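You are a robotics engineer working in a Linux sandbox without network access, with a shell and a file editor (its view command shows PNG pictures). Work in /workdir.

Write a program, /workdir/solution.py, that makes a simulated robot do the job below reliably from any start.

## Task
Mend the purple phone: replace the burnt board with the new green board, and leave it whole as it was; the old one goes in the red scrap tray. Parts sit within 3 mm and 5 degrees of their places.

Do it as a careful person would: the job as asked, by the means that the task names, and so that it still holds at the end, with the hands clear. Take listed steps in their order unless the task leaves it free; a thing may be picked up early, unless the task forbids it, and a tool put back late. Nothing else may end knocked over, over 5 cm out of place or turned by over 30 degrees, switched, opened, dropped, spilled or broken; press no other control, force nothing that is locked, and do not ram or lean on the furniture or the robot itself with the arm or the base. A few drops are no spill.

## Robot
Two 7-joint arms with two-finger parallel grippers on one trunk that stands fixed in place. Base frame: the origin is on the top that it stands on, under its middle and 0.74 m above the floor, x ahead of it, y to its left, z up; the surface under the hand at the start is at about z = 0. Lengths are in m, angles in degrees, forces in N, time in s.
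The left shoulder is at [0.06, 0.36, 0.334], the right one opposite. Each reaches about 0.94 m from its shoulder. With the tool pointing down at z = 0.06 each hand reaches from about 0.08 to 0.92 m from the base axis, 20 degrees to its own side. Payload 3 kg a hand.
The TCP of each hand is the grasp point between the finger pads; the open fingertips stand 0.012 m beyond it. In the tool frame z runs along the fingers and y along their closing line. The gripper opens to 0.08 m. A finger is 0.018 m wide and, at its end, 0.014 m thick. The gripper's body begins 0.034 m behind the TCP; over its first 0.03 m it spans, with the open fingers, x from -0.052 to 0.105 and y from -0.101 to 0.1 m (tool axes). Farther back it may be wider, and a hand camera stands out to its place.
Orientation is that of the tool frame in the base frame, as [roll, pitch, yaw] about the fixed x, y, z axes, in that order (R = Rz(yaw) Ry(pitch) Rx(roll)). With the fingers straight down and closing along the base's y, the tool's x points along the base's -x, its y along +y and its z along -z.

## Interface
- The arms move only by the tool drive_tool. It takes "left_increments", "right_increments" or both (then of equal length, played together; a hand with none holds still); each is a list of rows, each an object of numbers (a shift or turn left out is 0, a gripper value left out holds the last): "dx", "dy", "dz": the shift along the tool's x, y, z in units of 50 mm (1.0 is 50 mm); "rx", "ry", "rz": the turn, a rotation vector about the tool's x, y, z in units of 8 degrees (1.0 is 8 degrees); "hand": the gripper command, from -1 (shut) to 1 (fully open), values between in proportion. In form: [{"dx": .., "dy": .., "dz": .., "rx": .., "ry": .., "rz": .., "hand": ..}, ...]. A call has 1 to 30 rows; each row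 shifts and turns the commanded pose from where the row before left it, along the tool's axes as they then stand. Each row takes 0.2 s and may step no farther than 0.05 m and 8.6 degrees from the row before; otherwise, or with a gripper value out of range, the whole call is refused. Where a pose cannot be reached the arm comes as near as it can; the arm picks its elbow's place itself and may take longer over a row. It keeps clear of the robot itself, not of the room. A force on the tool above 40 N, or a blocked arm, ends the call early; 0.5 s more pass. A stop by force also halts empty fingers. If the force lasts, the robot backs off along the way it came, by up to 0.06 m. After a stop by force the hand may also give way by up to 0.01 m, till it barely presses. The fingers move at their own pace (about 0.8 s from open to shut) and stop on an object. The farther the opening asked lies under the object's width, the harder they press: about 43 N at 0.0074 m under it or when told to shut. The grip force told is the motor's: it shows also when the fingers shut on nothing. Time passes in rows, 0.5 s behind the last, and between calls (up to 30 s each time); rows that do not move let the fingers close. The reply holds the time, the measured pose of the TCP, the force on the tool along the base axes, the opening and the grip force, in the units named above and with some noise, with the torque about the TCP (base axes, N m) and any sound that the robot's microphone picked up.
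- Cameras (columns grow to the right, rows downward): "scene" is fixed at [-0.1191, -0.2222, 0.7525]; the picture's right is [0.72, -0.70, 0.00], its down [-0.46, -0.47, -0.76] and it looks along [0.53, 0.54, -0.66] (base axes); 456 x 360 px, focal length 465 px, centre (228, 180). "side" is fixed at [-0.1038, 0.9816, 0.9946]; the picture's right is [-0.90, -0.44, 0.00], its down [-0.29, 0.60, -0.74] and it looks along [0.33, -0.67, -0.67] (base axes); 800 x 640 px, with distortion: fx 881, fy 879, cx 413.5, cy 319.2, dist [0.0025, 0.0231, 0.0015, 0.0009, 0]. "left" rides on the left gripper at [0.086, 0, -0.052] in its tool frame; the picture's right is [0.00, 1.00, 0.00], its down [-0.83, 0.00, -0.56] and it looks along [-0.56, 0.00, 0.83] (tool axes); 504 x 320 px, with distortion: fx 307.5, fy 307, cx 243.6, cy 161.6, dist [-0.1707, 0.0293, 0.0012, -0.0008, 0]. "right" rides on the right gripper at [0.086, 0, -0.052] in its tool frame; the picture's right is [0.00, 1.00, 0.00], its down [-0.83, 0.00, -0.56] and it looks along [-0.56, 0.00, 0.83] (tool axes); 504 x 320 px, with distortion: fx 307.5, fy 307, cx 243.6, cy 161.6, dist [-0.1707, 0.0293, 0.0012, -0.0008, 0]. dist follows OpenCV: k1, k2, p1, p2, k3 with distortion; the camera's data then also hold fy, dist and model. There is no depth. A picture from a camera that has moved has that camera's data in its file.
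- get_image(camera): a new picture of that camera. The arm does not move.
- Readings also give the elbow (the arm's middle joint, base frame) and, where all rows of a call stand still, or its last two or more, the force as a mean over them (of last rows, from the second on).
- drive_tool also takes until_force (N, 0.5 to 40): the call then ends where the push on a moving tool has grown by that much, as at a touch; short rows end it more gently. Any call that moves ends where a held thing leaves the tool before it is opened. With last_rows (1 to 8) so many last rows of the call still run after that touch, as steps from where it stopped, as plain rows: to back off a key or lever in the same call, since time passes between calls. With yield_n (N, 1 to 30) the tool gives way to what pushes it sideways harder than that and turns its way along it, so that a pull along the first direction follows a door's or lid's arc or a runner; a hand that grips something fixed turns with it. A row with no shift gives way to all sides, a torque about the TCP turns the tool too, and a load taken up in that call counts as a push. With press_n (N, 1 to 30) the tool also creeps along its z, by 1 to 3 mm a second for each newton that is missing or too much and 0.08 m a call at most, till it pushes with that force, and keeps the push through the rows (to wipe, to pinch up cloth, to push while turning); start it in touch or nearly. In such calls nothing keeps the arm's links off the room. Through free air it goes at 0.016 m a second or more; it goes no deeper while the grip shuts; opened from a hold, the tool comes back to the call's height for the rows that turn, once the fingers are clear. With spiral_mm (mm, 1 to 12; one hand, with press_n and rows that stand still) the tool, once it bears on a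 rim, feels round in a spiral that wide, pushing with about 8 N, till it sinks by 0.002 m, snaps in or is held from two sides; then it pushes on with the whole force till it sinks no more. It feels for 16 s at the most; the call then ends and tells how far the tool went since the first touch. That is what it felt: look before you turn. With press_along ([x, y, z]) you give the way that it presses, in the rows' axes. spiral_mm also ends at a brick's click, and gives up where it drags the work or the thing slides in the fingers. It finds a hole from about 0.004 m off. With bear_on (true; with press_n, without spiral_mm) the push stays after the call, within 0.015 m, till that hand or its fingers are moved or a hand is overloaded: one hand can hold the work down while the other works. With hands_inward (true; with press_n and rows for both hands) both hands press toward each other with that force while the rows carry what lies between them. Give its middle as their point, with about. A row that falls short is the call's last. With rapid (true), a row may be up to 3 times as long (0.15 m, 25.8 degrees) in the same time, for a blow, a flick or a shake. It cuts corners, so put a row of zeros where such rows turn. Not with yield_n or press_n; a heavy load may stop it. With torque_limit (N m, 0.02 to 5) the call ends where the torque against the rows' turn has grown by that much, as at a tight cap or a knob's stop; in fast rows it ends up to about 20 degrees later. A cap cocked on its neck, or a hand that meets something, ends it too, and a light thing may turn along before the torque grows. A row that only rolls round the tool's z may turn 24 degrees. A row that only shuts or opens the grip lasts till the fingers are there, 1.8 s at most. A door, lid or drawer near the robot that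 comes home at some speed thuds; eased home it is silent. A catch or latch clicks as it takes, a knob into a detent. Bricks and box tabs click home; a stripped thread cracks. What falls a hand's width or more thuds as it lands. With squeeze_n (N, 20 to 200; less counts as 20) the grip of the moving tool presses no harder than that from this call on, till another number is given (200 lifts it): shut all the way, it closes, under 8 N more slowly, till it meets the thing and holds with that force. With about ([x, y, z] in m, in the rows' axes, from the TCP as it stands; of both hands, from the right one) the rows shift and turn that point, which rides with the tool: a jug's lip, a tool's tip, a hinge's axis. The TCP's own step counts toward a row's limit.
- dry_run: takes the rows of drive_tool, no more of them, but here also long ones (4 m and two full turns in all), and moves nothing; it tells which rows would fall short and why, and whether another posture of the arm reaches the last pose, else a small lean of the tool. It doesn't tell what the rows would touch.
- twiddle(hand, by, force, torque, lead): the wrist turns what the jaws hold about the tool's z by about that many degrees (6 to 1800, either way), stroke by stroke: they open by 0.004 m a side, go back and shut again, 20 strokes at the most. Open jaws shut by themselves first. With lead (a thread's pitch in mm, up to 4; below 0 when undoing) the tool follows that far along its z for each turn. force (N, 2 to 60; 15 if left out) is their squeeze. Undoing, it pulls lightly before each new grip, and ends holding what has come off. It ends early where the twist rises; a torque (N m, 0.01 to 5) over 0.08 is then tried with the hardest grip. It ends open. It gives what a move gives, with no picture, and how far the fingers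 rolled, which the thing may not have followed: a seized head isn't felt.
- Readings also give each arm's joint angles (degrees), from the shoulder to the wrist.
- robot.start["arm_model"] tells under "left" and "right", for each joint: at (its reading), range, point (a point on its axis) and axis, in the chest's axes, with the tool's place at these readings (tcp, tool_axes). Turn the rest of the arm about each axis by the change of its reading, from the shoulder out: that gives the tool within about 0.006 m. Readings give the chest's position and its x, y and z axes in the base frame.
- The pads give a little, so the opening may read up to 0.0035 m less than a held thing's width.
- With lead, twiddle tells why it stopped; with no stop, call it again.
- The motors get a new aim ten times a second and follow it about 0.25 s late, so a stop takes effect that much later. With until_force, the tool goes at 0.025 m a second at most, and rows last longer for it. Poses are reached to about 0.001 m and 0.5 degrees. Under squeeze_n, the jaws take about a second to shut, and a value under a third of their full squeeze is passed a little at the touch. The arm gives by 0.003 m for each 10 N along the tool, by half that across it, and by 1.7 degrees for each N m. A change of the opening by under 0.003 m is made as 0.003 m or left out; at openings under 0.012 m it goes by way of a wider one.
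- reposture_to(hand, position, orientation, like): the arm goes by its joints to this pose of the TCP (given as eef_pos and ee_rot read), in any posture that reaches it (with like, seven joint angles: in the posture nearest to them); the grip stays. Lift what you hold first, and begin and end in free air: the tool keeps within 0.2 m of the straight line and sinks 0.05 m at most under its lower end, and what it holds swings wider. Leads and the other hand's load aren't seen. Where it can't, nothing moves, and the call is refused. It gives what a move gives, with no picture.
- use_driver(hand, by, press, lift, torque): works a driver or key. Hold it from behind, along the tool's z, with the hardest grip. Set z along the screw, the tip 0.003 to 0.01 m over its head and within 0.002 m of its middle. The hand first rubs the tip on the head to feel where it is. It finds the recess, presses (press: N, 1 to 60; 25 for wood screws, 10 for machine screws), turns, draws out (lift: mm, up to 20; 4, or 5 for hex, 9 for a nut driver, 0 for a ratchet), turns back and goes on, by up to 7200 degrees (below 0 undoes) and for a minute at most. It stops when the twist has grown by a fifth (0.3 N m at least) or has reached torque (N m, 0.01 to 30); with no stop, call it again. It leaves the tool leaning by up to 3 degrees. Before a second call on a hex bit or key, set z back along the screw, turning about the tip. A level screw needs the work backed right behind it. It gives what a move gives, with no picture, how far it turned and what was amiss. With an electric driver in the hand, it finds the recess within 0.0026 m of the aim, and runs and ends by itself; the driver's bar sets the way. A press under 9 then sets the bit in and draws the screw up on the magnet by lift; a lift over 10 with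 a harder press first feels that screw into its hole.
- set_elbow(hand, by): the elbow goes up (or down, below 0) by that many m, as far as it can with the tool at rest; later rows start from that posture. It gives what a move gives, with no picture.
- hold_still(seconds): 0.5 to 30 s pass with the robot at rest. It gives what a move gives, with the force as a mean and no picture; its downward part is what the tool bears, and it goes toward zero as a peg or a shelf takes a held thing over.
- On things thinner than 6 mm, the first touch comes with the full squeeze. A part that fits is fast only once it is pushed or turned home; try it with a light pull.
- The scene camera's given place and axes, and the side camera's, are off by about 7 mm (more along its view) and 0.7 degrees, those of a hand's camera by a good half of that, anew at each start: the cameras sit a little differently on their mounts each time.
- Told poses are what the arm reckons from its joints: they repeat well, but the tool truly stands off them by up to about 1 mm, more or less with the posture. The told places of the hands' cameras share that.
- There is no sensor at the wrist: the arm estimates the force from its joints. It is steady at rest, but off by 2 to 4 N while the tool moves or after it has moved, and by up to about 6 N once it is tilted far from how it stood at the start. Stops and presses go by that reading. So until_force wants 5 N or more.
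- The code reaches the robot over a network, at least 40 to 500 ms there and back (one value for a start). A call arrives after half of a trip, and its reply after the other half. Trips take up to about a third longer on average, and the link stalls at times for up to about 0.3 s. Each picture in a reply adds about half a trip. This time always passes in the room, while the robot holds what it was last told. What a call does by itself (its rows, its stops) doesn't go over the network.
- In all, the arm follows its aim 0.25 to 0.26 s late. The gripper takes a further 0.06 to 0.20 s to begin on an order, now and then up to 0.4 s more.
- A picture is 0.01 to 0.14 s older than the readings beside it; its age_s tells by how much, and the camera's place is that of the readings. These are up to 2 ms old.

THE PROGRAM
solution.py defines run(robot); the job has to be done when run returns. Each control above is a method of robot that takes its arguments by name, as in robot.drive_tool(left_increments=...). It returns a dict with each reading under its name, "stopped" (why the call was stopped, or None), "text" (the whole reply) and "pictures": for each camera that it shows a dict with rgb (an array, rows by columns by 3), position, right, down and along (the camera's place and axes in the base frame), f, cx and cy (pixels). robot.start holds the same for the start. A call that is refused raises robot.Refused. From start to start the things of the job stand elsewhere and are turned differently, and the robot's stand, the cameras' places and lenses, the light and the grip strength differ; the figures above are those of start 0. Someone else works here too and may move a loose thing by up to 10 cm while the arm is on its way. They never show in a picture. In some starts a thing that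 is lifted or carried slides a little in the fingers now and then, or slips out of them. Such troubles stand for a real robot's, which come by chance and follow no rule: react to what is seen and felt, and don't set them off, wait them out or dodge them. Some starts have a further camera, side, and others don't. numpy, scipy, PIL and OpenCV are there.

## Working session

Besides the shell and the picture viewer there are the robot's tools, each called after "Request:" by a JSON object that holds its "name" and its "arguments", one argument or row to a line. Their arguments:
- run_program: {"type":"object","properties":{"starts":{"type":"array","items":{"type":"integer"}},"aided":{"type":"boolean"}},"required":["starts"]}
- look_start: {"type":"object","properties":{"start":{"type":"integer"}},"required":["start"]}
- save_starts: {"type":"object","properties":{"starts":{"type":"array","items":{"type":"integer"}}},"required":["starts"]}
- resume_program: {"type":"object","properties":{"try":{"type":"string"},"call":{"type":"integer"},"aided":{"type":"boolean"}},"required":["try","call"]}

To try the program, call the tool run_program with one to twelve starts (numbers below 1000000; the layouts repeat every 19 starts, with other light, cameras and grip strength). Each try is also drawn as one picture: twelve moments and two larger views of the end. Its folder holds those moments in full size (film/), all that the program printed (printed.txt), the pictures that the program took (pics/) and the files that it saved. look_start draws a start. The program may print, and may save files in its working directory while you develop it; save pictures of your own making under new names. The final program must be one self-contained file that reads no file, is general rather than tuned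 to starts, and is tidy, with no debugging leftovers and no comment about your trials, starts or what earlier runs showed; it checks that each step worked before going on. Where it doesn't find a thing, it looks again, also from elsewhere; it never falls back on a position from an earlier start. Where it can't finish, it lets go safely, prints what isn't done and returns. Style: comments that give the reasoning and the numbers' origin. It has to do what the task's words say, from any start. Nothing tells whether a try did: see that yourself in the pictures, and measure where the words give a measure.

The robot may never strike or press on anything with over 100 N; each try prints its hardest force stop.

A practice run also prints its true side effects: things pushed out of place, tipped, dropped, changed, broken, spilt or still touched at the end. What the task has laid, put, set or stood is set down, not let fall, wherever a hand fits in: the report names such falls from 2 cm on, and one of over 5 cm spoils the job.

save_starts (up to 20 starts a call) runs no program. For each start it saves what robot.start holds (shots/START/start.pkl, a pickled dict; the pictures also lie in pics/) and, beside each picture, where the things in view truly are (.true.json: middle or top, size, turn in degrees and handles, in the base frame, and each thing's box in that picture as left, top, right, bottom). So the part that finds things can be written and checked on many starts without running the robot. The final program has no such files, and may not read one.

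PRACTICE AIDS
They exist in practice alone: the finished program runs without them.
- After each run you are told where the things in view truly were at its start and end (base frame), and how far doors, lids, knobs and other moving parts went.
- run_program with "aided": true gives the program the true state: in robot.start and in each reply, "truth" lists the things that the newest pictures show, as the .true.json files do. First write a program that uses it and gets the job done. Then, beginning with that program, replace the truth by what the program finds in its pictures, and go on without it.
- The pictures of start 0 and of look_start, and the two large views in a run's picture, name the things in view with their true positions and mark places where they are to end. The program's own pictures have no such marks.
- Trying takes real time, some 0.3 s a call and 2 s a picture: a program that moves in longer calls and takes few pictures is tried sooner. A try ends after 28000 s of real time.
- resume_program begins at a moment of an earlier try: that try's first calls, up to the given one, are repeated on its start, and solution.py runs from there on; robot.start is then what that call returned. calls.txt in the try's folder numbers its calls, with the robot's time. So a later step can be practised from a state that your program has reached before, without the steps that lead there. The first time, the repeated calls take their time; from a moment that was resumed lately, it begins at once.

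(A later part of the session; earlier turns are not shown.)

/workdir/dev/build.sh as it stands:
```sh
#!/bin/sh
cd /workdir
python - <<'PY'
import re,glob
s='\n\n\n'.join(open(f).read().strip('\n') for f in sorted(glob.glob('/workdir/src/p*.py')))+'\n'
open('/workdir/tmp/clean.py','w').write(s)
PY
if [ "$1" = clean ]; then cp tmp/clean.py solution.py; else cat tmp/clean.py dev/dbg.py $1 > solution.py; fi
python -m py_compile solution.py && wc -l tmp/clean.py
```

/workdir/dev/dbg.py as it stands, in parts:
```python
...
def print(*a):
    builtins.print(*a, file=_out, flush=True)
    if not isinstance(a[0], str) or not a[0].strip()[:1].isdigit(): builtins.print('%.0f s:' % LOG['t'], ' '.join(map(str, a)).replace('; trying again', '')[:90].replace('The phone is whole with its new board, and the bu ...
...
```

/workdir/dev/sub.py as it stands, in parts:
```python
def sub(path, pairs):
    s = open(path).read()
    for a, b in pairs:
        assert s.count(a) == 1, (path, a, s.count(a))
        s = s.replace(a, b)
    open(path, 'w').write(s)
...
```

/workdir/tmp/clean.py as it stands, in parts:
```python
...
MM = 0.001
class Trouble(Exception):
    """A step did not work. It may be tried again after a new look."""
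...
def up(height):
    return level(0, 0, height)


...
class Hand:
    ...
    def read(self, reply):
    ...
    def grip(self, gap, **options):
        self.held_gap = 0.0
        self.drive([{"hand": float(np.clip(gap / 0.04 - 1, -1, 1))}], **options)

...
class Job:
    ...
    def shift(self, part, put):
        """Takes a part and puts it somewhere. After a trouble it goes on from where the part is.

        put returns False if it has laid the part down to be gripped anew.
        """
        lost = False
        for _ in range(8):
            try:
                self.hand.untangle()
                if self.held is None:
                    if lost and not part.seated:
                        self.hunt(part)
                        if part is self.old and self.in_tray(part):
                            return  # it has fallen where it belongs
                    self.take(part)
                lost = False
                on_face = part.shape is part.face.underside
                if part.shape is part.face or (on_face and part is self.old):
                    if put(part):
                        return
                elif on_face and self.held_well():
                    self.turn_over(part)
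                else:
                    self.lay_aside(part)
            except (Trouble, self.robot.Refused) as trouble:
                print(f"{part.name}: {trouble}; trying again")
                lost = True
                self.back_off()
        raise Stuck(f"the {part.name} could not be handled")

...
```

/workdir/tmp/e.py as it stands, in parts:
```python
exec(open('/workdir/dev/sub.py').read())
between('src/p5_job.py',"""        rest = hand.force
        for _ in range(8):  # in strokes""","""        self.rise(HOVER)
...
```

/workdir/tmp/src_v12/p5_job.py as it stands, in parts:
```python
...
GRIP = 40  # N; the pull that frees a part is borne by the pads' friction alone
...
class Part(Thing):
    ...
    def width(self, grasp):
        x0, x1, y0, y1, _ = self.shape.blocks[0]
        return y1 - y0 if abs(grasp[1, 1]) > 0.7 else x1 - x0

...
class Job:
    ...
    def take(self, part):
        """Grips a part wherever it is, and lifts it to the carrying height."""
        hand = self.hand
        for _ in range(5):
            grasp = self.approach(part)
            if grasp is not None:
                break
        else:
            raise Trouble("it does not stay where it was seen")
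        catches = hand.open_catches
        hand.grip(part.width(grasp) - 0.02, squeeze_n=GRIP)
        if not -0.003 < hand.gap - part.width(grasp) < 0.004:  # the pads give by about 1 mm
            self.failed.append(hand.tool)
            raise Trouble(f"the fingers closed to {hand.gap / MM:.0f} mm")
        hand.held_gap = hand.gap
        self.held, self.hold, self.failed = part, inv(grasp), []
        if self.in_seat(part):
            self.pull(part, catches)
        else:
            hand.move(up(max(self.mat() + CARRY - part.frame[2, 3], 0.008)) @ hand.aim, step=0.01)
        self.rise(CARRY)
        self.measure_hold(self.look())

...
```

View /workdir/tmp/a.png

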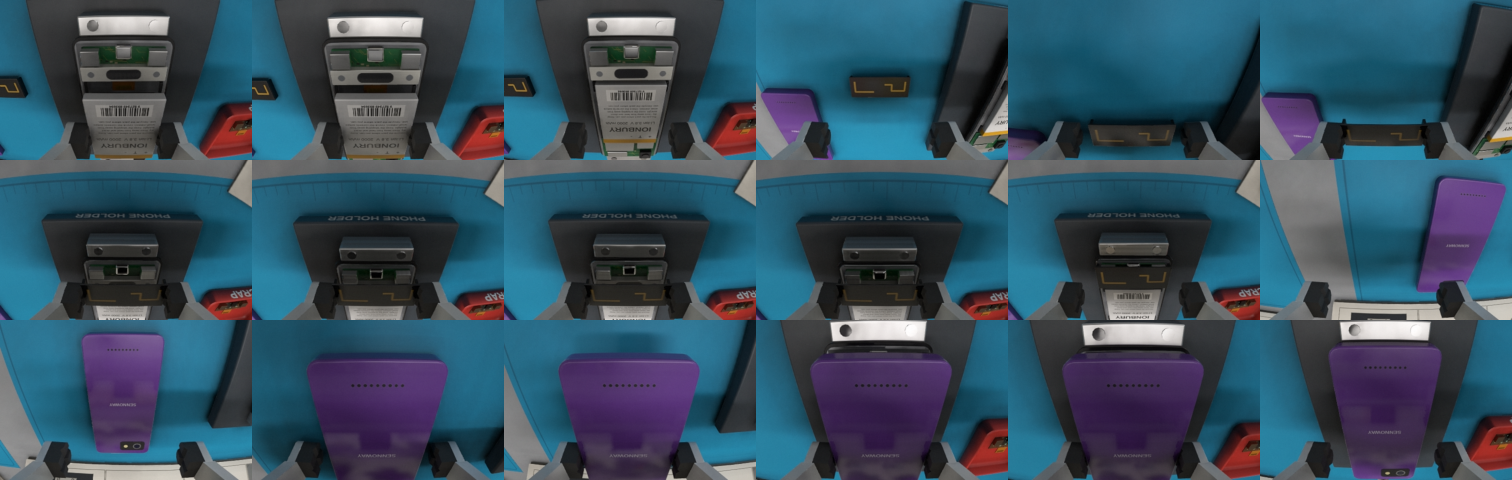

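```bash
cd /workdir; grep -E "closed to (5[0-9]|6[0-9]) mm" runs/*/log.txt runs/08[56]*/printed.txt | cut -c1-120 | sed 's/; trying again//' | tail -30; echo; python - <<'E'
import glob,re,numpy as np
z=[]
for f in sorted(glob.glob('/workdir/runs/0[5-8]*/log.txt')):
    v=[float(m.group(1)) for m in re.finditer(r'take/approach see phone [01]\.\d\d \[\S+ \S+ (\S+) yaw',open(f).read())]
    if v: z.append((np.median(v),f.split('/')[3]))
z.sort(); print(len(z), z[:8], z[-5:], np.std([a for a,_ in z]))
E
```

```text
runs/022_start101/log.txt:burnt board: the fingers closed to 54 mm
runs/022_start129/log.txt:burnt board: the fingers closed to 54 mm
runs/035_start101/log.txt:burnt board: the fingers closed to 54 mm
runs/087_start1008/log.txt:burnt board: the fingers closed to 54 mm

130 [(np.float64(-2.3), '052_start402'), (np.float64(-0.8), '084_start485'), (np.float64(-0.8), '087_start1008'), (np.float64(-0.75), '068_start477'), (np.float64(-0.7), '062_start440'), (np.float64(-0.6499999999999999), '066_start452'), (np.float64(-0.6), '052_start403'), (np.float64(-0.6), '052_start404')] [(np.float64(0.3), '079_start456'), (np.float64(0.3), '082_start481'), (np.float64(0.3), '083_start480'), (np.float64(0.3), '083_start481'), (np.float64(0.4), '082_start480')] 0.3283698755183383
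```

```bash
cd /workdir; python - <<'E'
exec(open('dev/sub.py').read())
sub('src/p5_job.py',[
("""            self.failed.append(hand.tool)
            raise Trouble(f"the fingers closed""","""            if part.seated and hand.gap > part.width(grasp):  # their tips have met the phone's rim
                part.pull = up(0.5 * MM) @ part.pull
            self.failed.append(hand.tool)
            raise Trouble(f"the fingers closed""")])
E
cat > dev/low.py <<'E'


# dev: starts with too low a grip on the burnt board and the speaker
_init = Job.__init__
def init(self, robot):
    _init(self, robot)
    self.old.pull = up(-1.6 * MM) @ self.old.pull
Job.__init__ = init
E
dev/build.sh dev/low.py
```

```text
1638 tmp/clean.py
```

Request:
{"name": "run_program", "arguments": {
  "starts": [1008,486,487],
  "aided": true
}}

```text
start 1008: the program ran to its end; ended at 337 s after 308 calls; force stops 0; side effects: none; picture: runs/088_start1008/film.png
truly, at the start (base frame, m): new green board middle [0.255, 0.213, 0.016], turned -77.0 degrees; purple back cover middle [0.325, 0.05, 0.035], turned -90.0 degrees; scrap top [0.38, 0.205, 0.004], turned -90.0 degrees; leaflet middle [0.562, -0.012, 0.133], turned -86.0 degrees; red scrap tray middle [0.38, 0.205, 0.01], turned -90.0 degrees; port board rest middle [0.253, 0.212, 0.007], turned -77.0 degrees
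truly, at the end (base frame, m): new green board middle [0.281, 0.05, 0.034], turned -89.0 degrees; purple back cover middle [0.325, 0.05, 0.035], turned -90.0 degrees; burnt board middle [0.38, 0.207, 0.007], turned -89.0 degrees; scrap top [0.38, 0.205, 0.004], turned -90.0 degrees; clamped phone middle [0.329, 0.05, 0.019], turned -90.0 degrees; red scrap tray middle [0.38, 0.205, 0.01], turned -90.0 degrees; port board rest middle [0.253, 0.212, 0.007], turned -77.0 degrees; leaflet middle [0.562, -0.012, 0.133], turned -86.0 degrees
149 s: burnt board: the fingers closed to 54 mm
159 s: burnt board: the fingers closed to 54 mm
333 s: OK

start 486: the program ran to its end; ended at 395 s after 333 calls; force stops 1, the hardest at 40 N; side effects: none; picture: runs/088_start486/film.png
truly, at the start (base frame, m): new green board middle [0.245, 0.229, 0.016], turned -94.0 degrees; purple back cover middle [0.325, 0.05, 0.035], turned -90.0 degrees; scrap top [0.371, 0.175, 0.004], turned -170.0 degrees; leaflet middle [0.57, -0.023, 0.133], turned -97.0 degrees; red scrap tray middle [0.371, 0.175, 0.01], turned -170.0 degrees; port board rest middle [0.242, 0.229, 0.007], turned -94.0 degrees
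truly, at the end (base frame, m): new green board middle [0.281, 0.049, 0.034], turned -90.0 degrees; purple back cover middle [0.325, 0.05, 0.035], turned -90.0 degrees; burnt board middle [0.369, 0.176, 0.007], turned -170.0 degrees; scrap top [0.369, 0.175, 0.004], turned -170.0 degrees; clamped phone middle [0.329, 0.05, 0.019], turned -90.0 degrees; red scrap tray middle [0.369, 0.175, 0.01], turned -170.0 degrees; leaflet middle [0.57, -0.023, 0.133], turned -97.0 degrees; port board rest middle [0.242, 0.229, 0.007], turned -94.0 degrees; green battery cell middle [0.324, -0.355, 0.013], turned -90.0 degrees; green battery cell middle [0.362, -0.355, 0.013], turned -90.0 degrees; green battery cell middle [0.286, -0.355, 0.013], turned -90.0 degrees; white cell rest middle [0.305, -0.355, 0.003], turned -90.0 degrees
160 s: burnt board: the fingers closed to 54 mm
171 s: LIMIT ['shift', 'take']
171 s: burnt board: stopped in row 1 (right hand): the force on the tool passed its limit at 40 N
390 s: OK

start 487: the program ran to its end; ended at 418 s after 348 calls; force stops 2, the hardest at 48 N; side effects: none; picture: runs/088_start487/film.png
truly, at the start (base frame, m): new green board middle [0.247, 0.19, 0.016], turned -88.0 degrees; purple back cover middle [0.325, 0.05, 0.035], turned -90.0 degrees; scrap top [0.38, 0.205, 0.004], turned -90.0 degrees; leaflet middle [0.594, 0.144, 0.133], turned -83.0 degrees; red scrap tray middle [0.38, 0.205, 0.01], turned -90.0 degrees; port board rest middle [0.245, 0.19, 0.007], turned -88.0 degrees
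truly, at the end (base frame, m): new green board middle [0.281, 0.051, 0.034], turned -90.0 degrees; purple back cover middle [0.325, 0.05, 0.035], turned -90.0 degrees; burnt board middle [0.381, 0.205, 0.007], turned -90.0 degrees; scrap top [0.38, 0.206, 0.004], turned -90.0 degrees; clamped phone middle [0.329, 0.05, 0.019], turned -90.0 degrees; port board rest middle [0.245, 0.19, 0.007], turned -88.0 degrees; red scrap tray middle [0.38, 0.206, 0.01], turned -90.0 degrees; leaflet middle [0.594, 0.144, 0.133], turned -83.0 degrees; green battery cell middle [0.362, -0.355, 0.013], turned -90.0 degrees
161 s: burnt board: the fingers closed to 55 mm
174 s: LIMIT ['shift', 'take']
174 s: burnt board: stopped in row 1 (right hand): the force on the tool passed its limit at 48 N
186 s: burnt board: the fingers closed to 55 mm
198 s: LIMIT ['shift', 'take']
198 s: burnt board: stopped in row 1 (right hand): the force on the tool passed its limit at 40 N
211 s: burnt board: the fingers closed to 55 mm
412 s: OK
```

```bash
cd /workdir; python - <<'E'
exec(open('dev/sub.py').read())
sub('src/p5_job.py',[
("""        catches = hand.open_catches
        hand.grip(part.width(grasp) - 0.02, squeeze_n=GRIP)
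        if not -0.003 < hand.gap - part.width(grasp) < 0.004:  # the pads give by about 1 mm
            if part.seated and hand.gap > part.width(grasp):  # their tips have met the phone's rim
                part.pull = up(0.5 * MM) @ part.pull
""","""        catches, width = hand.open_catches, part.width(grasp)
        try:
            hand.grip(width - 0.02, squeeze_n=GRIP)
        finally:
            if part.seated and hand.gap > width + 0.004:  # the tips have met the phone's rim
                part.pull = up(MM) @ part.pull
        if not -0.003 < hand.gap - width < 0.004:  # the pads give by about 1 mm
""")])
E
dev/build.sh dev/low.py; grep -n "def take" -A30 src/p5_job.py
```

```text
1640 tmp/clean.py
298:    def take(self, part):
299-        """Grips a part wherever it is, and lifts it to the carrying height."""
300-        hand = self.hand
301-        for _ in range(5):
302-            grasp = self.approach(part)
303-            if grasp is not None:
304-                break
305-        else:
306-            raise Trouble("it does not stay where it was seen")
307-        catches, width = hand.open_catches, part.width(grasp)
308-        try:
309-            hand.grip(width - 0.02, squeeze_n=GRIP)
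310-        finally:
311-            if part.seated and hand.gap > width + 0.004:  # the tips have met the phone's rim
312-                part.pull = up(MM) @ part.pull
313-        if not -0.003 < hand.gap - width < 0.004:  # the pads give by about 1 mm
314-            self.failed.append(hand.tool)
315-            raise Trouble(f"the fingers closed to {hand.gap / MM:.0f} mm")
316-        hand.held_gap = hand.gap
317-        self.held, self.hold, self.failed = part, inv(grasp), []
318-        if self.in_seat(part):
319-            self.pull(part, catches)
320-        else:
321-            hand.move(up(max(self.mat() + CARRY - part.frame[2, 3], 0.008)) @ hand.aim, step=0.01)
322-        self.rise(CARRY)
323-        self.measure_hold(self.look())
324-
325-    def in_seat(self, part):
326-        return part.seated or close_to(part.frame, self.seat(part), 0.003, 5)
327-
328-    def approach(self, part):
```

Request:
{"name": "run_program", "arguments": {
  "starts": [1008,486,487,488],
  "aided": true
}}

```text
start 1008: the program ran to its end; ended at 329 s after 301 calls; force stops 0; side effects: none; picture: runs/089_start1008/film.png
truly, at the start (base frame, m): new green board middle [0.255, 0.213, 0.016], turned -77.0 degrees; purple back cover middle [0.325, 0.05, 0.035], turned -90.0 degrees; scrap top [0.38, 0.205, 0.004], turned -90.0 degrees; leaflet middle [0.562, -0.012, 0.133], turned -86.0 degrees; red scrap tray middle [0.38, 0.205, 0.01], turned -90.0 degrees; port board rest middle [0.253, 0.212, 0.007], turned -77.0 degrees
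truly, at the end (base frame, m): new green board middle [0.281, 0.049, 0.034], turned -89.0 degrees; purple back cover middle [0.325, 0.05, 0.035], turned -90.0 degrees; burnt board middle [0.379, 0.205, 0.007], turned -89.0 degrees; scrap top [0.38, 0.206, 0.004], turned -90.0 degrees; clamped phone middle [0.329, 0.05, 0.019], turned -90.0 degrees; red scrap tray middle [0.38, 0.206, 0.01], turned -90.0 degrees; leaflet middle [0.562, -0.012, 0.133], turned -86.0 degrees; port board rest middle [0.253, 0.212, 0.007], turned -77.0 degrees
149 s: burnt board: the fingers closed to 54 mm
325 s: OK

start 486: the program ran to its end; ended at 402 s after 336 calls; force stops 1, the hardest at 40 N; side effects: none; picture: runs/089_start486/film.png
truly, at the start (base frame, m): new green board middle [0.245, 0.229, 0.016], turned -94.0 degrees; purple back cover middle [0.325, 0.05, 0.035], turned -90.0 degrees; scrap top [0.371, 0.175, 0.004], turned -170.0 degrees; leaflet middle [0.57, -0.023, 0.133], turned -97.0 degrees; red scrap tray middle [0.371, 0.175, 0.01], turned -170.0 degrees; port board rest middle [0.242, 0.229, 0.007], turned -94.0 degrees
truly, at the end (base frame, m): new green board middle [0.281, 0.05, 0.034], turned -90.0 degrees; purple back cover middle [0.325, 0.05, 0.035], turned -90.0 degrees; burnt board middle [0.371, 0.175, 0.007], turned -170.0 degrees; scrap top [0.371, 0.175, 0.004], turned -170.0 degrees; clamped phone middle [0.329, 0.05, 0.019], turned -90.0 degrees; red scrap tray middle [0.371, 0.175, 0.01], turned -170.0 degrees; leaflet middle [0.57, -0.023, 0.133], turned -97.0 degrees; port board rest middle [0.242, 0.229, 0.007], turned -94.0 degrees; green battery cell middle [0.324, -0.355, 0.013], turned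 -90.0 degrees; green battery cell middle [0.362, -0.355, 0.013], turned -90.0 degrees; green battery cell middle [0.286, -0.355, 0.013], turned -90.0 degrees
95 s: LIMIT ['lay_aside', 'set_down']
160 s: burnt board: the fingers closed to 54 mm
397 s: OK

start 487: the program ran to its end; ended at 404 s after 330 calls; force stops 0; side effects: none; picture: runs/089_start487/film.png
truly, at the start (base frame, m): new green board middle [0.247, 0.19, 0.016], turned -88.0 degrees; purple back cover middle [0.325, 0.05, 0.035], turned -90.0 degrees; scrap top [0.38, 0.205, 0.004], turned -90.0 degrees; leaflet middle [0.594, 0.144, 0.133], turned -83.0 degrees; red scrap tray middle [0.38, 0.205, 0.01], turned -90.0 degrees; port board rest middle [0.245, 0.19, 0.007], turned -88.0 degrees
truly, at the end (base frame, m): new green board middle [0.28, 0.048, 0.034], turned -90.0 degrees; purple back cover middle [0.324, 0.049, 0.035], turned -90.0 degrees; burnt board middle [0.38, 0.206, 0.007], turned -90.0 degrees; scrap top [0.38, 0.205, 0.004], turned -90.0 degrees; clamped phone middle [0.328, 0.049, 0.019], turned -90.0 degrees; port board rest middle [0.245, 0.19, 0.007], turned -88.0 degrees; red scrap tray middle [0.38, 0.205, 0.01], turned -90.0 degrees; leaflet middle [0.594, 0.144, 0.133], turned -83.0 degrees; green battery cell middle [0.362, -0.355, 0.013], turned -90.0 degrees; white cell rest middle [0.305, -0.355, 0.003], turned -90.0 degrees
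163 s: burnt board: the fingers closed to 55 mm
175 s: burnt board: the fingers closed to 55 mm
398 s: OK

start 488: the program ran to its end; ended at 330 s after 293 calls; force stops 0; side effects: none; picture: runs/089_start488/film.png
truly, at the start (base frame, m): new green board middle [0.209, 0.169, 0.016], turned -110.0 degrees; purple back cover middle [0.325, 0.05, 0.035], turned -90.0 degrees; scrap top [0.38, 0.205, 0.004], turned -90.0 degrees; leaflet middle [0.579, -0.024, 0.133], turned -92.0 degrees; red scrap tray middle [0.38, 0.205, 0.01], turned -90.0 degrees; clamped phone middle [0.329, 0.05, 0.019], turned -90.0 degrees
truly, at the end (base frame, m): new green board middle [0.281, 0.049, 0.034], turned -89.0 degrees; purple back cover middle [0.325, 0.049, 0.035], turned -90.0 degrees; burnt board middle [0.381, 0.206, 0.007], turned -90.0 degrees; scrap top [0.38, 0.206, 0.004], turned -90.0 degrees; clamped phone middle [0.329, 0.049, 0.019], turned -90.0 degrees; red scrap tray middle [0.38, 0.206, 0.01], turned -90.0 degrees; port board rest middle [0.207, 0.169, 0.007], turned -110.0 degrees; leaflet middle [0.579, -0.024, 0.133], turned -92.0 degrees; green battery cell middle [0.324, -0.355, 0.013], turned -90.0 degrees; green battery cell middle [0.362, -0.355, 0.013], turned -90.0 degrees; green battery cell middle [0.286, -0.355, 0.013], turned -90.0 degrees; white cell rest middle [0.305, -0.355, 0.003], turned -90.0 degrees
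151 s: burnt board: the fingers closed to 54 mm
325 s: OK
```

```bash
cd /workdir; grep -B6 -A5 LIMIT runs/089_start486/log.txt | cut -c1-220; echo; grep -l LIMIT runs/0[5-8]*/log.txt | wc -l; grep -h LIMIT runs/0[5-8]*/log.txt | sort | uniq -c; ls -d runs/0[5-8]* | wc -l
```

```text
  86.3     heard: pop -> open 2
  86.3     pull aerial 5.2/-0*
  87.1   #15 take see aerial 0.96 [275.0 49.4 42.8 yaw 0.1 tilt 0.2] d [-0.4 -0.1  0.3 -0.  -0.1  0.1] T ([0.276, 0.05, 0.047], 0.0, 0)
  87.1     gap 51.9 hold [ 0.4  0.1 -0.3  0.   0.1 -0.1] F [-1.4 -0.4 -0.1]
  87.1 LAY_ASIDE aerial
  89.5   #16 lay_aside/carry see aerial 1.00 [314.6 -70.1 43.1 yaw 0.2 tilt 0.3] d [-0.1  0.   0.1 -0.  -0.3  0. ] T ([0.316, -0.07, 0.047], 0.0, 0)
LIMIT ['lay_aside', 'set_down']
  94.7     stop: stopped in row 12 (right hand): the force on the tool passed its limit at 40 N (the readin [315.6 -69.9 13.4 yaw -0.0 tilt 0.7] F [-0.9  0.9 -1.4] gap 0.0519
  94.7     release at [315.6 -69.9 13.4 yaw -0.0 tilt 0.7] part-seat [  39.1 -119.7  -30.7    0.3    0.2   -0.2] hold [ 0.6 -0.1 -0.4  0.  -0.4 -0.1]
  99.2   #17 lay_aside/set_down see aerial 1.00 [315.3 -72.7 -0.2 yaw 0.2 tilt 0.0] d [ 0.3 -2.7 -0.1  0.   0.   0.2] T ([0.316, -0.073, 0.004], 0.0, 0)
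  99.2 TAKE battery
 102.5   #18 take/approach see phone 1.00 [325.2 49.6 -0.6 yaw 0.1 tilt 0.0] d [ 0.4 -0.3 -0.  -0.   0.  -0.2] T ([0.329, 0.05, 0.019], 0.0, 0)

19
     10 LIMIT ['approach', 'drag']
      2 LIMIT ['lay_aside', 'set_down']
      1 LIMIT ['pull', 'pull']
      6 LIMIT ['shift', 'take']
      1 LIMIT ['shift', 'turn_over']
      6 LIMIT ['take', 'approach']
      1 LIMIT ['take']
      1 LIMIT ['turn_over', 'hand_over']
171
```

```bash
cd /workdir; rm -rf tmp/src_v13; cp -r src tmp/src_v13; dev/build.sh clean; cp solution.py tmp/final_v13.py; awk 'length>100' solution.py; grep -n -i -E "truth|debug|pickle|open\(|tug|start [0-9]|TODO" solution.py; diff tmp/final_v12.py solution.py; md5sum solution.py
```

```text
1640 tmp/clean.py
1180,1182c1180,1186
<         catches = hand.open_catches
<         hand.grip(part.width(grasp) - 0.02, squeeze_n=GRIP)
<         if not -0.003 < hand.gap - part.width(grasp) < 0.004:  # the pads give by about 1 mm
---
>         catches, width = hand.open_catches, part.width(grasp)
>         try:
>             hand.grip(width - 0.02, squeeze_n=GRIP)
>         finally:
>             if part.seated and hand.gap > width + 0.004:  # the tips have met the phone's rim
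>                 part.pull = up(MM) @ part.pull
>         if not -0.003 < hand.gap - width < 0.004:  # the pads give by about 1 mm
2c4cd713da14494ad73215ceaae7ddb0  solution.py
```

Request:
{"name": "run_program", "arguments": {
  "starts": [2000,2001,2002,2003,2004,2005,2006,2007,2008,2009,2010,2011]
}}

```text
start 2000: the program ran to its end; ended at 337 s after 284 calls; force stops 0; side effects: none; picture: runs/090_start2000/film.png
truly, at the start (base frame, m): new green board middle [0.271, 0.258, 0.016], turned -74.0 degrees; purple back cover middle [0.325, 0.05, 0.035], turned -90.0 degrees; scrap top [0.38, 0.205, 0.004], turned -90.0 degrees; leaflet middle [0.595, 0.101, 0.133], turned -82.0 degrees; clamped phone middle [0.329, 0.05, 0.019], turned -90.0 degrees; red scrap tray middle [0.38, 0.205, 0.01], turned -90.0 degrees; port board rest middle [0.269, 0.257, 0.007], turned -74.0 degrees
truly, at the end (base frame, m): new green board middle [0.28, 0.049, 0.034], turned -89.0 degrees; purple back cover middle [0.324, 0.049, 0.035], turned -90.0 degrees; burnt board middle [0.38, 0.206, 0.007], turned -90.0 degrees; scrap top [0.38, 0.206, 0.004], turned -90.0 degrees; clamped phone middle [0.328, 0.049, 0.019], turned -90.0 degrees; red scrap tray middle [0.38, 0.206, 0.01], turned -90.0 degrees; port board rest middle [0.269, 0.257, 0.007], turned -74.0 degrees; leaflet middle [0.595, 0.101, 0.133], turned -82.0 degrees; green battery cell middle [0.324, -0.355, 0.013], turned -90.0 degrees; green battery cell middle [0.286, -0.355, 0.013], turned -90.0 degrees; green battery cell middle [0.362, -0.355, 0.013], turned -90.0 degrees; white cell rest middle [0.305, -0.355, 0.003], turned -90.0 degrees
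The phone is whole with its new board, and the burnt one is in the scrap tray.

start 2001: the program ran to its end; ended at 318 s after 284 calls; force stops 0; side effects: none; picture: runs/090_start2001/film.png
truly, at the start (base frame, m): new green board middle [0.292, 0.257, 0.016], turned -103.0 degrees; purple back cover middle [0.325, 0.05, 0.035], turned -90.0 degrees; scrap top [0.38, 0.205, 0.004], turned -90.0 degrees; leaflet middle [0.581, 0.138, 0.133], turned -86.0 degrees; red scrap tray middle [0.38, 0.205, 0.01], turned -90.0 degrees; port board rest middle [0.29, 0.257, 0.007], turned -103.0 degrees; clamped phone middle [0.329, 0.05, 0.019], turned -90.0 degrees
truly, at the end (base frame, m): new green board middle [0.28, 0.047, 0.034], turned -88.0 degrees; purple back cover middle [0.324, 0.048, 0.035], turned -89.0 degrees; burnt board middle [0.381, 0.206, 0.007], turned -90.0 degrees; scrap top [0.38, 0.206, 0.004], turned -90.0 degrees; clamped phone middle [0.328, 0.048, 0.019], turned -89.0 degrees; red scrap tray middle [0.38, 0.206, 0.01], turned -90.0 degrees; leaflet middle [0.581, 0.138, 0.133], turned -86.0 degrees; port board rest middle [0.29, 0.257, 0.007], turned -103.0 degrees
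The phone is whole with its new board, and the burnt one is in the scrap tray.

start 2002: the program ran to its end; ended at 342 s after 296 calls; force stops 0; side effects: none; picture: runs/090_start2002/film.png
truly, at the start (base frame, m): new green board middle [0.231, 0.19, 0.016], turned -52.0 degrees; purple back cover middle [0.325, 0.05, 0.035], turned -90.0 degrees; scrap top [0.38, 0.205, 0.004], turned -90.0 degrees; leaflet middle [0.571, -0.005, 0.133], turned -84.0 degrees; red scrap tray middle [0.38, 0.205, 0.01], turned -90.0 degrees
truly, at the end (base frame, m): new green board middle [0.281, 0.049, 0.034], turned -90.0 degrees; purple back cover middle [0.325, 0.05, 0.035], turned -90.0 degrees; burnt board middle [0.38, 0.207, 0.007], turned -90.0 degrees; scrap top [0.38, 0.206, 0.004], turned -90.0 degrees; clamped phone middle [0.329, 0.05, 0.019], turned -90.0 degrees; red scrap tray middle [0.38, 0.206, 0.01], turned -90.0 degrees; port board rest middle [0.229, 0.188, 0.007], turned -52.0 degrees; leaflet middle [0.571, -0.005, 0.133], turned -84.0 degrees; green battery cell middle [0.324, -0.355, 0.013], turned -90.0 degrees; green battery cell middle [0.286, -0.355, 0.013], turned -90.0 degrees; green battery cell middle [0.362, -0.355, 0.013], turned -90.0 degrees; white cell rest middle [0.305, -0.355, 0.003], turned -90.0 degrees; green battery cell middle [0.248, -0.355, 0.013], turned -90.0 degrees
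The phone is whole with its new board, and the burnt one is in the scrap tray.

start 2003: the program ran to its end; ended at 441 s after 302 calls; force stops 0; side effects: none; picture: runs/090_start2003/film.png
truly, at the start (base frame, m): new green board middle [0.248, 0.197, 0.016], turned -56.0 degrees; purple back cover middle [0.325, 0.05, 0.035], turned -90.0 degrees; scrap top [0.38, 0.205, 0.004], turned -90.0 degrees; leaflet middle [0.583, -0.022, 0.133], turned -84.0 degrees; red scrap tray middle [0.38, 0.205, 0.01], turned -90.0 degrees; port board rest middle [0.246, 0.196, 0.007], turned -56.0 degrees; clamped phone middle [0.329, 0.05, 0.019], turned -90.0 degrees
truly, at the end (base frame, m): new green board middle [0.28, 0.049, 0.034], turned -89.0 degrees; purple back cover middle [0.324, 0.049, 0.035], turned -89.0 degrees; burnt board middle [0.38, 0.206, 0.007], turned -90.0 degrees; scrap top [0.38, 0.206, 0.004], turned -90.0 degrees; clamped phone middle [0.328, 0.049, 0.019], turned -89.0 degrees; red scrap tray middle [0.38, 0.206, 0.01], turned -90.0 degrees; port board rest middle [0.246, 0.196, 0.007], turned -56.0 degrees; leaflet middle [0.583, -0.022, 0.133], turned -84.0 degrees; green battery cell middle [0.362, -0.355, 0.013], turned -90.0 degrees; white cell rest middle [0.305, -0.355, 0.003], turned -90.0 degrees
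The phone is whole with its new board, and the burnt one is in the scrap tray.

start 2004: the program ran to its end; ended at 403 s after 287 calls; force stops 0; side effects: none; picture: runs/090_start2004/film.png
truly, at the start (base frame, m): new green board middle [0.258, 0.213, 0.016], turned -67.0 degrees; purple back cover middle [0.325, 0.05, 0.035], turned -90.0 degrees; scrap top [0.38, 0.205, 0.004], turned -90.0 degrees; leaflet middle [0.581, 0.109, 0.133], turned -88.0 degrees; red scrap tray middle [0.38, 0.205, 0.01], turned -90.0 degrees; clamped phone middle [0.329, 0.05, 0.019], turned -90.0 degrees; port board rest middle [0.256, 0.212, 0.007], turned -67.0 degrees; green battery cell middle [0.362, -0.355, 0.013], turned -90.0 degrees
truly, at the end (base frame, m): new green board middle [0.28, 0.049, 0.034], turned -89.0 degrees; purple back cover middle [0.324, 0.049, 0.035], turned -90.0 degrees; burnt board middle [0.381, 0.204, 0.007], turned -90.0 degrees; scrap top [0.38, 0.205, 0.004], turned -90.0 degrees; clamped phone middle [0.328, 0.049, 0.019], turned -90.0 degrees; red scrap tray middle [0.38, 0.205, 0.01], turned -90.0 degrees; port board rest middle [0.256, 0.212, 0.007], turned -67.0 degrees; leaflet middle [0.581, 0.109, 0.133], turned -88.0 degrees; green battery cell middle [0.362, -0.355, 0.013], turned -90.0 degrees; white cell rest middle [0.305, -0.355, 0.003], turned -90.0 degrees
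The phone is whole with its new board, and the burnt one is in the scrap tray.

start 2005: the program ran to its end; ended at 332 s after 289 calls; force stops 0; side effects: none; picture: runs/090_start2005/film.png
truly, at the start (base frame, m): new green board middle [0.223, 0.186, 0.016], turned -122.0 degrees; purple back cover middle [0.325, 0.05, 0.035], turned -90.0 degrees; scrap top [0.38, 0.205, 0.004], turned -90.0 degrees; leaflet middle [0.578, -0.041, 0.133], turned -80.0 degrees; red scrap tray middle [0.38, 0.205, 0.01], turned -90.0 degrees; clamped phone middle [0.329, 0.05, 0.019], turned -90.0 degrees
truly, at the end (base frame, m): new green board middle [0.28, 0.05, 0.034], turned -89.0 degrees; purple back cover middle [0.324, 0.05, 0.035], turned -90.0 degrees; burnt board middle [0.38, 0.206, 0.007], turned -90.0 degrees; scrap top [0.38, 0.206, 0.004], turned -90.0 degrees; clamped phone middle [0.328, 0.05, 0.019], turned -90.0 degrees; red scrap tray middle [0.38, 0.206, 0.01], turned -90.0 degrees; port board rest middle [0.221, 0.187, 0.007], turned -122.0 degrees; leaflet middle [0.578, -0.041, 0.133], turned -80.0 degrees; green battery cell middle [0.324, -0.355, 0.013], turned -90.0 degrees; green battery cell middle [0.286, -0.355, 0.013], turned -90.0 degrees; green battery cell middle [0.362, -0.355, 0.013], turned -90.0 degrees; white cell rest middle [0.305, -0.355, 0.003], turned -90.0 degrees
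The phone is whole with its new board, and the burnt one is in the scrap tray.

start 2006: the program ran to its end; ended at 341 s after 318 calls; force stops 0; side effects: none; picture: runs/090_start2006/film.png
truly, at the start (base frame, m): new green board middle [0.245, 0.229, 0.016], turned -94.0 degrees; purple back cover middle [0.325, 0.05, 0.035], turned -90.0 degrees; scrap top [0.371, 0.175, 0.004], turned -170.0 degrees; leaflet middle [0.57, -0.023, 0.133], turned -97.0 degrees; clamped phone middle [0.329, 0.05, 0.019], turned -90.0 degrees; red scrap tray middle [0.371, 0.175, 0.01], turned -170.0 degrees; port board rest middle [0.242, 0.229, 0.007], turned -94.0 degrees; green battery cell middle [0.362, -0.355, 0.013], turned -90.0 degrees
truly, at the end (base frame, m): new green board middle [0.28, 0.047, 0.034], turned -89.0 degrees; purple back cover middle [0.324, 0.048, 0.035], turned -89.0 degrees; burnt board middle [0.371, 0.175, 0.007], turned -170.0 degrees; scrap top [0.371, 0.175, 0.004], turned -170.0 degrees; clamped phone middle [0.328, 0.048, 0.019], turned -89.0 degrees; red scrap tray middle [0.371, 0.175, 0.01], turned -170.0 degrees; leaflet middle [0.57, -0.023, 0.133], turned -97.0 degrees; port board rest middle [0.242, 0.229, 0.007], turned -94.0 degrees; green battery cell middle [0.324, -0.355, 0.013], turned -90.0 degrees; green battery cell middle [0.286, -0.355, 0.013], turned -90.0 degrees; green battery cell middle [0.362, -0.355, 0.013], turned -90.0 degrees; white cell rest middle [0.305, -0.355, 0.003], turned -90.0 degrees; green battery cell middle [0.248, -0.355, 0.013], turned -90.0 degrees
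The phone is whole with its new board, and the burnt one is in the scrap tray.

start 2007: the program ran to its end; ended at 442 s after 318 calls; force stops 0; side effects: none; picture: runs/090_start2007/film.png
truly, at the start (base frame, m): new green board middle [0.247, 0.19, 0.016], turned -88.0 degrees; purple back cover middle [0.325, 0.05, 0.035], turned -90.0 degrees; scrap top [0.38, 0.205, 0.004], turned -90.0 degrees; leaflet middle [0.594, 0.144, 0.133], turned -83.0 degrees; red scrap tray middle [0.38, 0.205, 0.01], turned -90.0 degrees; clamped phone middle [0.329, 0.05, 0.019], turned -90.0 degrees
truly, at the end (base frame, m): new green board middle [0.281, 0.049, 0.034], turned -90.0 degrees; purple back cover middle [0.325, 0.049, 0.035], turned -90.0 degrees; burnt board middle [0.381, 0.205, 0.007], turned -90.0 degrees; scrap top [0.38, 0.205, 0.004], turned -90.0 degrees; clamped phone middle [0.329, 0.049, 0.019], turned -90.0 degrees; port board rest middle [0.245, 0.19, 0.007], turned -88.0 degrees; red scrap tray middle [0.38, 0.205, 0.01], turned -90.0 degrees; leaflet middle [0.594, 0.144, 0.133], turned -83.0 degrees; green battery cell middle [0.324, -0.355, 0.013], turned -90.0 degrees; green battery cell middle [0.362, -0.355, 0.013], turned -90.0 degrees; green battery cell middle [0.286, -0.355, 0.013], turned -90.0 degrees; white cell rest middle [0.305, -0.355, 0.003], turned -90.0 degrees
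battery: the fingers closed to 24 mm; trying again
The phone is whole with its new board, and the burnt one is in the scrap tray.

start 2008: the program ran to its end; ended at 399 s after 328 calls; force stops 0; side effects: none; picture: runs/090_start2008/film.png
truly, at the start (base frame, m): new green board middle [0.209, 0.169, 0.016], turned -110.0 degrees; purple back cover middle [0.325, 0.05, 0.035], turned -90.0 degrees; scrap top [0.38, 0.205, 0.004], turned -90.0 degrees; leaflet middle [0.579, -0.024, 0.133], turned -92.0 degrees; red scrap tray middle [0.38, 0.205, 0.01], turned -90.0 degrees; clamped phone middle [0.329, 0.05, 0.019], turned -90.0 degrees
truly, at the end (base frame, m): new green board middle [0.281, 0.05, 0.034], turned -89.0 degrees; purple back cover middle [0.325, 0.05, 0.035], turned -90.0 degrees; burnt board middle [0.381, 0.205, 0.007], turned -90.0 degrees; scrap top [0.38, 0.205, 0.004], turned -90.0 degrees; clamped phone middle [0.329, 0.05, 0.019], turned -90.0 degrees; red scrap tray middle [0.38, 0.205, 0.01], turned -90.0 degrees; port board rest middle [0.206, 0.169, 0.007], turned -110.0 degrees; leaflet middle [0.579, -0.024, 0.133], turned -92.0 degrees; green battery cell middle [0.324, -0.355, 0.013], turned -90.0 degrees; green battery cell middle [0.362, -0.355, 0.013], turned -90.0 degrees; green battery cell middle [0.286, -0.355, 0.013], turned -90.0 degrees
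battery: it left the fingers; trying again
aerial: it has to be gripped anew
The phone is whole with its new board, and the burnt one is in the scrap tray.

start 2009: the program ran to its end; ended at 343 s after 313 calls; force stops 0; side effects: none; picture: runs/090_start2009/film.png
truly, at the start (base frame, m): new green board middle [0.276, 0.197, 0.016], turned -83.0 degrees; purple back cover middle [0.325, 0.05, 0.035], turned -90.0 degrees; scrap top [0.38, 0.205, 0.004], turned -90.0 degrees; leaflet middle [0.606, 0.017, 0.133], turned -85.0 degrees; red scrap tray middle [0.38, 0.205, 0.01], turned -90.0 degrees; clamped phone middle [0.329, 0.05, 0.019], turned -90.0 degrees; port board rest middle [0.274, 0.197, 0.007], turned -83.0 degrees
truly, at the end (base frame, m): new green board middle [0.28, 0.048, 0.034], turned -89.0 degrees; purple back cover middle [0.324, 0.049, 0.035], turned -90.0 degrees; burnt board middle [0.381, 0.206, 0.007], turned -89.0 degrees; scrap top [0.38, 0.205, 0.004], turned -90.0 degrees; clamped phone middle [0.328, 0.049, 0.019], turned -90.0 degrees; port board rest middle [0.274, 0.197, 0.007], turned -83.0 degrees; red scrap tray middle [0.38, 0.205, 0.01], turned -90.0 degrees; leaflet middle [0.606, 0.017, 0.133], turned -85.0 degrees; green battery cell middle [0.362, -0.355, 0.013], turned -90.0 degrees; white cell rest middle [0.305, -0.355, 0.003], turned -90.0 degrees; green battery cell middle [0.248, -0.355, 0.013], turned -90.0 degrees
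The phone is whole with its new board, and the burnt one is in the scrap tray.

start 2010: the program ran to its end; ended at 340 s after 306 calls; force stops 0; side effects: none; picture: runs/090_start2010/film.png
truly, at the start (base frame, m): new green board middle [0.272, 0.305, 0.016], turned -115.0 degrees; purple back cover middle [0.325, 0.1, 0.035], turned -90.0 degrees; scrap top [0.38, 0.255, 0.004], turned -90.0 degrees; port board rest middle [0.27, 0.306, 0.007], turned -115.0 degrees; red scrap tray middle [0.38, 0.255, 0.01], turned -90.0 degrees; leaflet middle [0.591, 0.223, 0.133], turned -91.0 degrees; clamped phone middle [0.329, 0.1, 0.019], turned -90.0 degrees
truly, at the end (base frame, m): new green board middle [0.281, 0.099, 0.034], turned -90.0 degrees; purple back cover middle [0.325, 0.1, 0.035], turned -90.0 degrees; burnt board middle [0.38, 0.255, 0.007], turned -90.0 degrees; scrap top [0.38, 0.255, 0.004], turned -90.0 degrees; clamped phone middle [0.329, 0.1, 0.019], turned -90.0 degrees; red scrap tray middle [0.38, 0.255, 0.01], turned -90.0 degrees; port board rest middle [0.27, 0.306, 0.007], turned -115.0 degrees; leaflet middle [0.591, 0.223, 0.133], turned -91.0 degrees
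new board: it has to be gripped anew
The phone is whole with its new board, and the burnt one is in the scrap tray.

start 2011: the program ran to its end; ended at 408 s after 380 calls; force stops 0; side effects: none; picture: runs/090_start2011/film.png
truly, at the start (base frame, m): new green board middle [0.166, 0.218, 0.016], turned -89.0 degrees; purple back cover middle [0.275, 0.1, 0.035], turned -90.0 degrees; scrap top [0.33, 0.255, 0.004], turned -90.0 degrees; leaflet middle [0.568, 0.176, 0.133], turned -91.0 degrees; red scrap tray middle [0.33, 0.255, 0.01], turned -90.0 degrees; clamped phone middle [0.279, 0.1, 0.019], turned -90.0 degrees
truly, at the end (base frame, m): new green board middle [0.23, 0.099, 0.034], turned -89.0 degrees; purple back cover middle [0.274, 0.1, 0.035], turned -90.0 degrees; burnt board middle [0.331, 0.256, 0.007], turned -90.0 degrees; scrap top [0.33, 0.256, 0.004], turned -90.0 degrees; clamped phone middle [0.278, 0.1, 0.019], turned -90.0 degrees; port board rest middle [0.164, 0.218, 0.007], turned -89.0 degrees; red scrap tray middle [0.33, 0.256, 0.01], turned -90.0 degrees; leaflet middle [0.568, 0.176, 0.133], turned -91.0 degrees; green battery cell middle [0.274, -0.305, 0.013], turned -90.0 degrees; green battery cell middle [0.312, -0.305, 0.013], turned -90.0 degrees; green battery cell middle [0.236, -0.305, 0.013], turned -90.0 degrees; white cell rest middle [0.255, -0.305, 0.003], turned -90.0 degrees
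new board: it has to be gripped anew
The phone is whole with its new board, and the burnt one is in the scrap tray.
```

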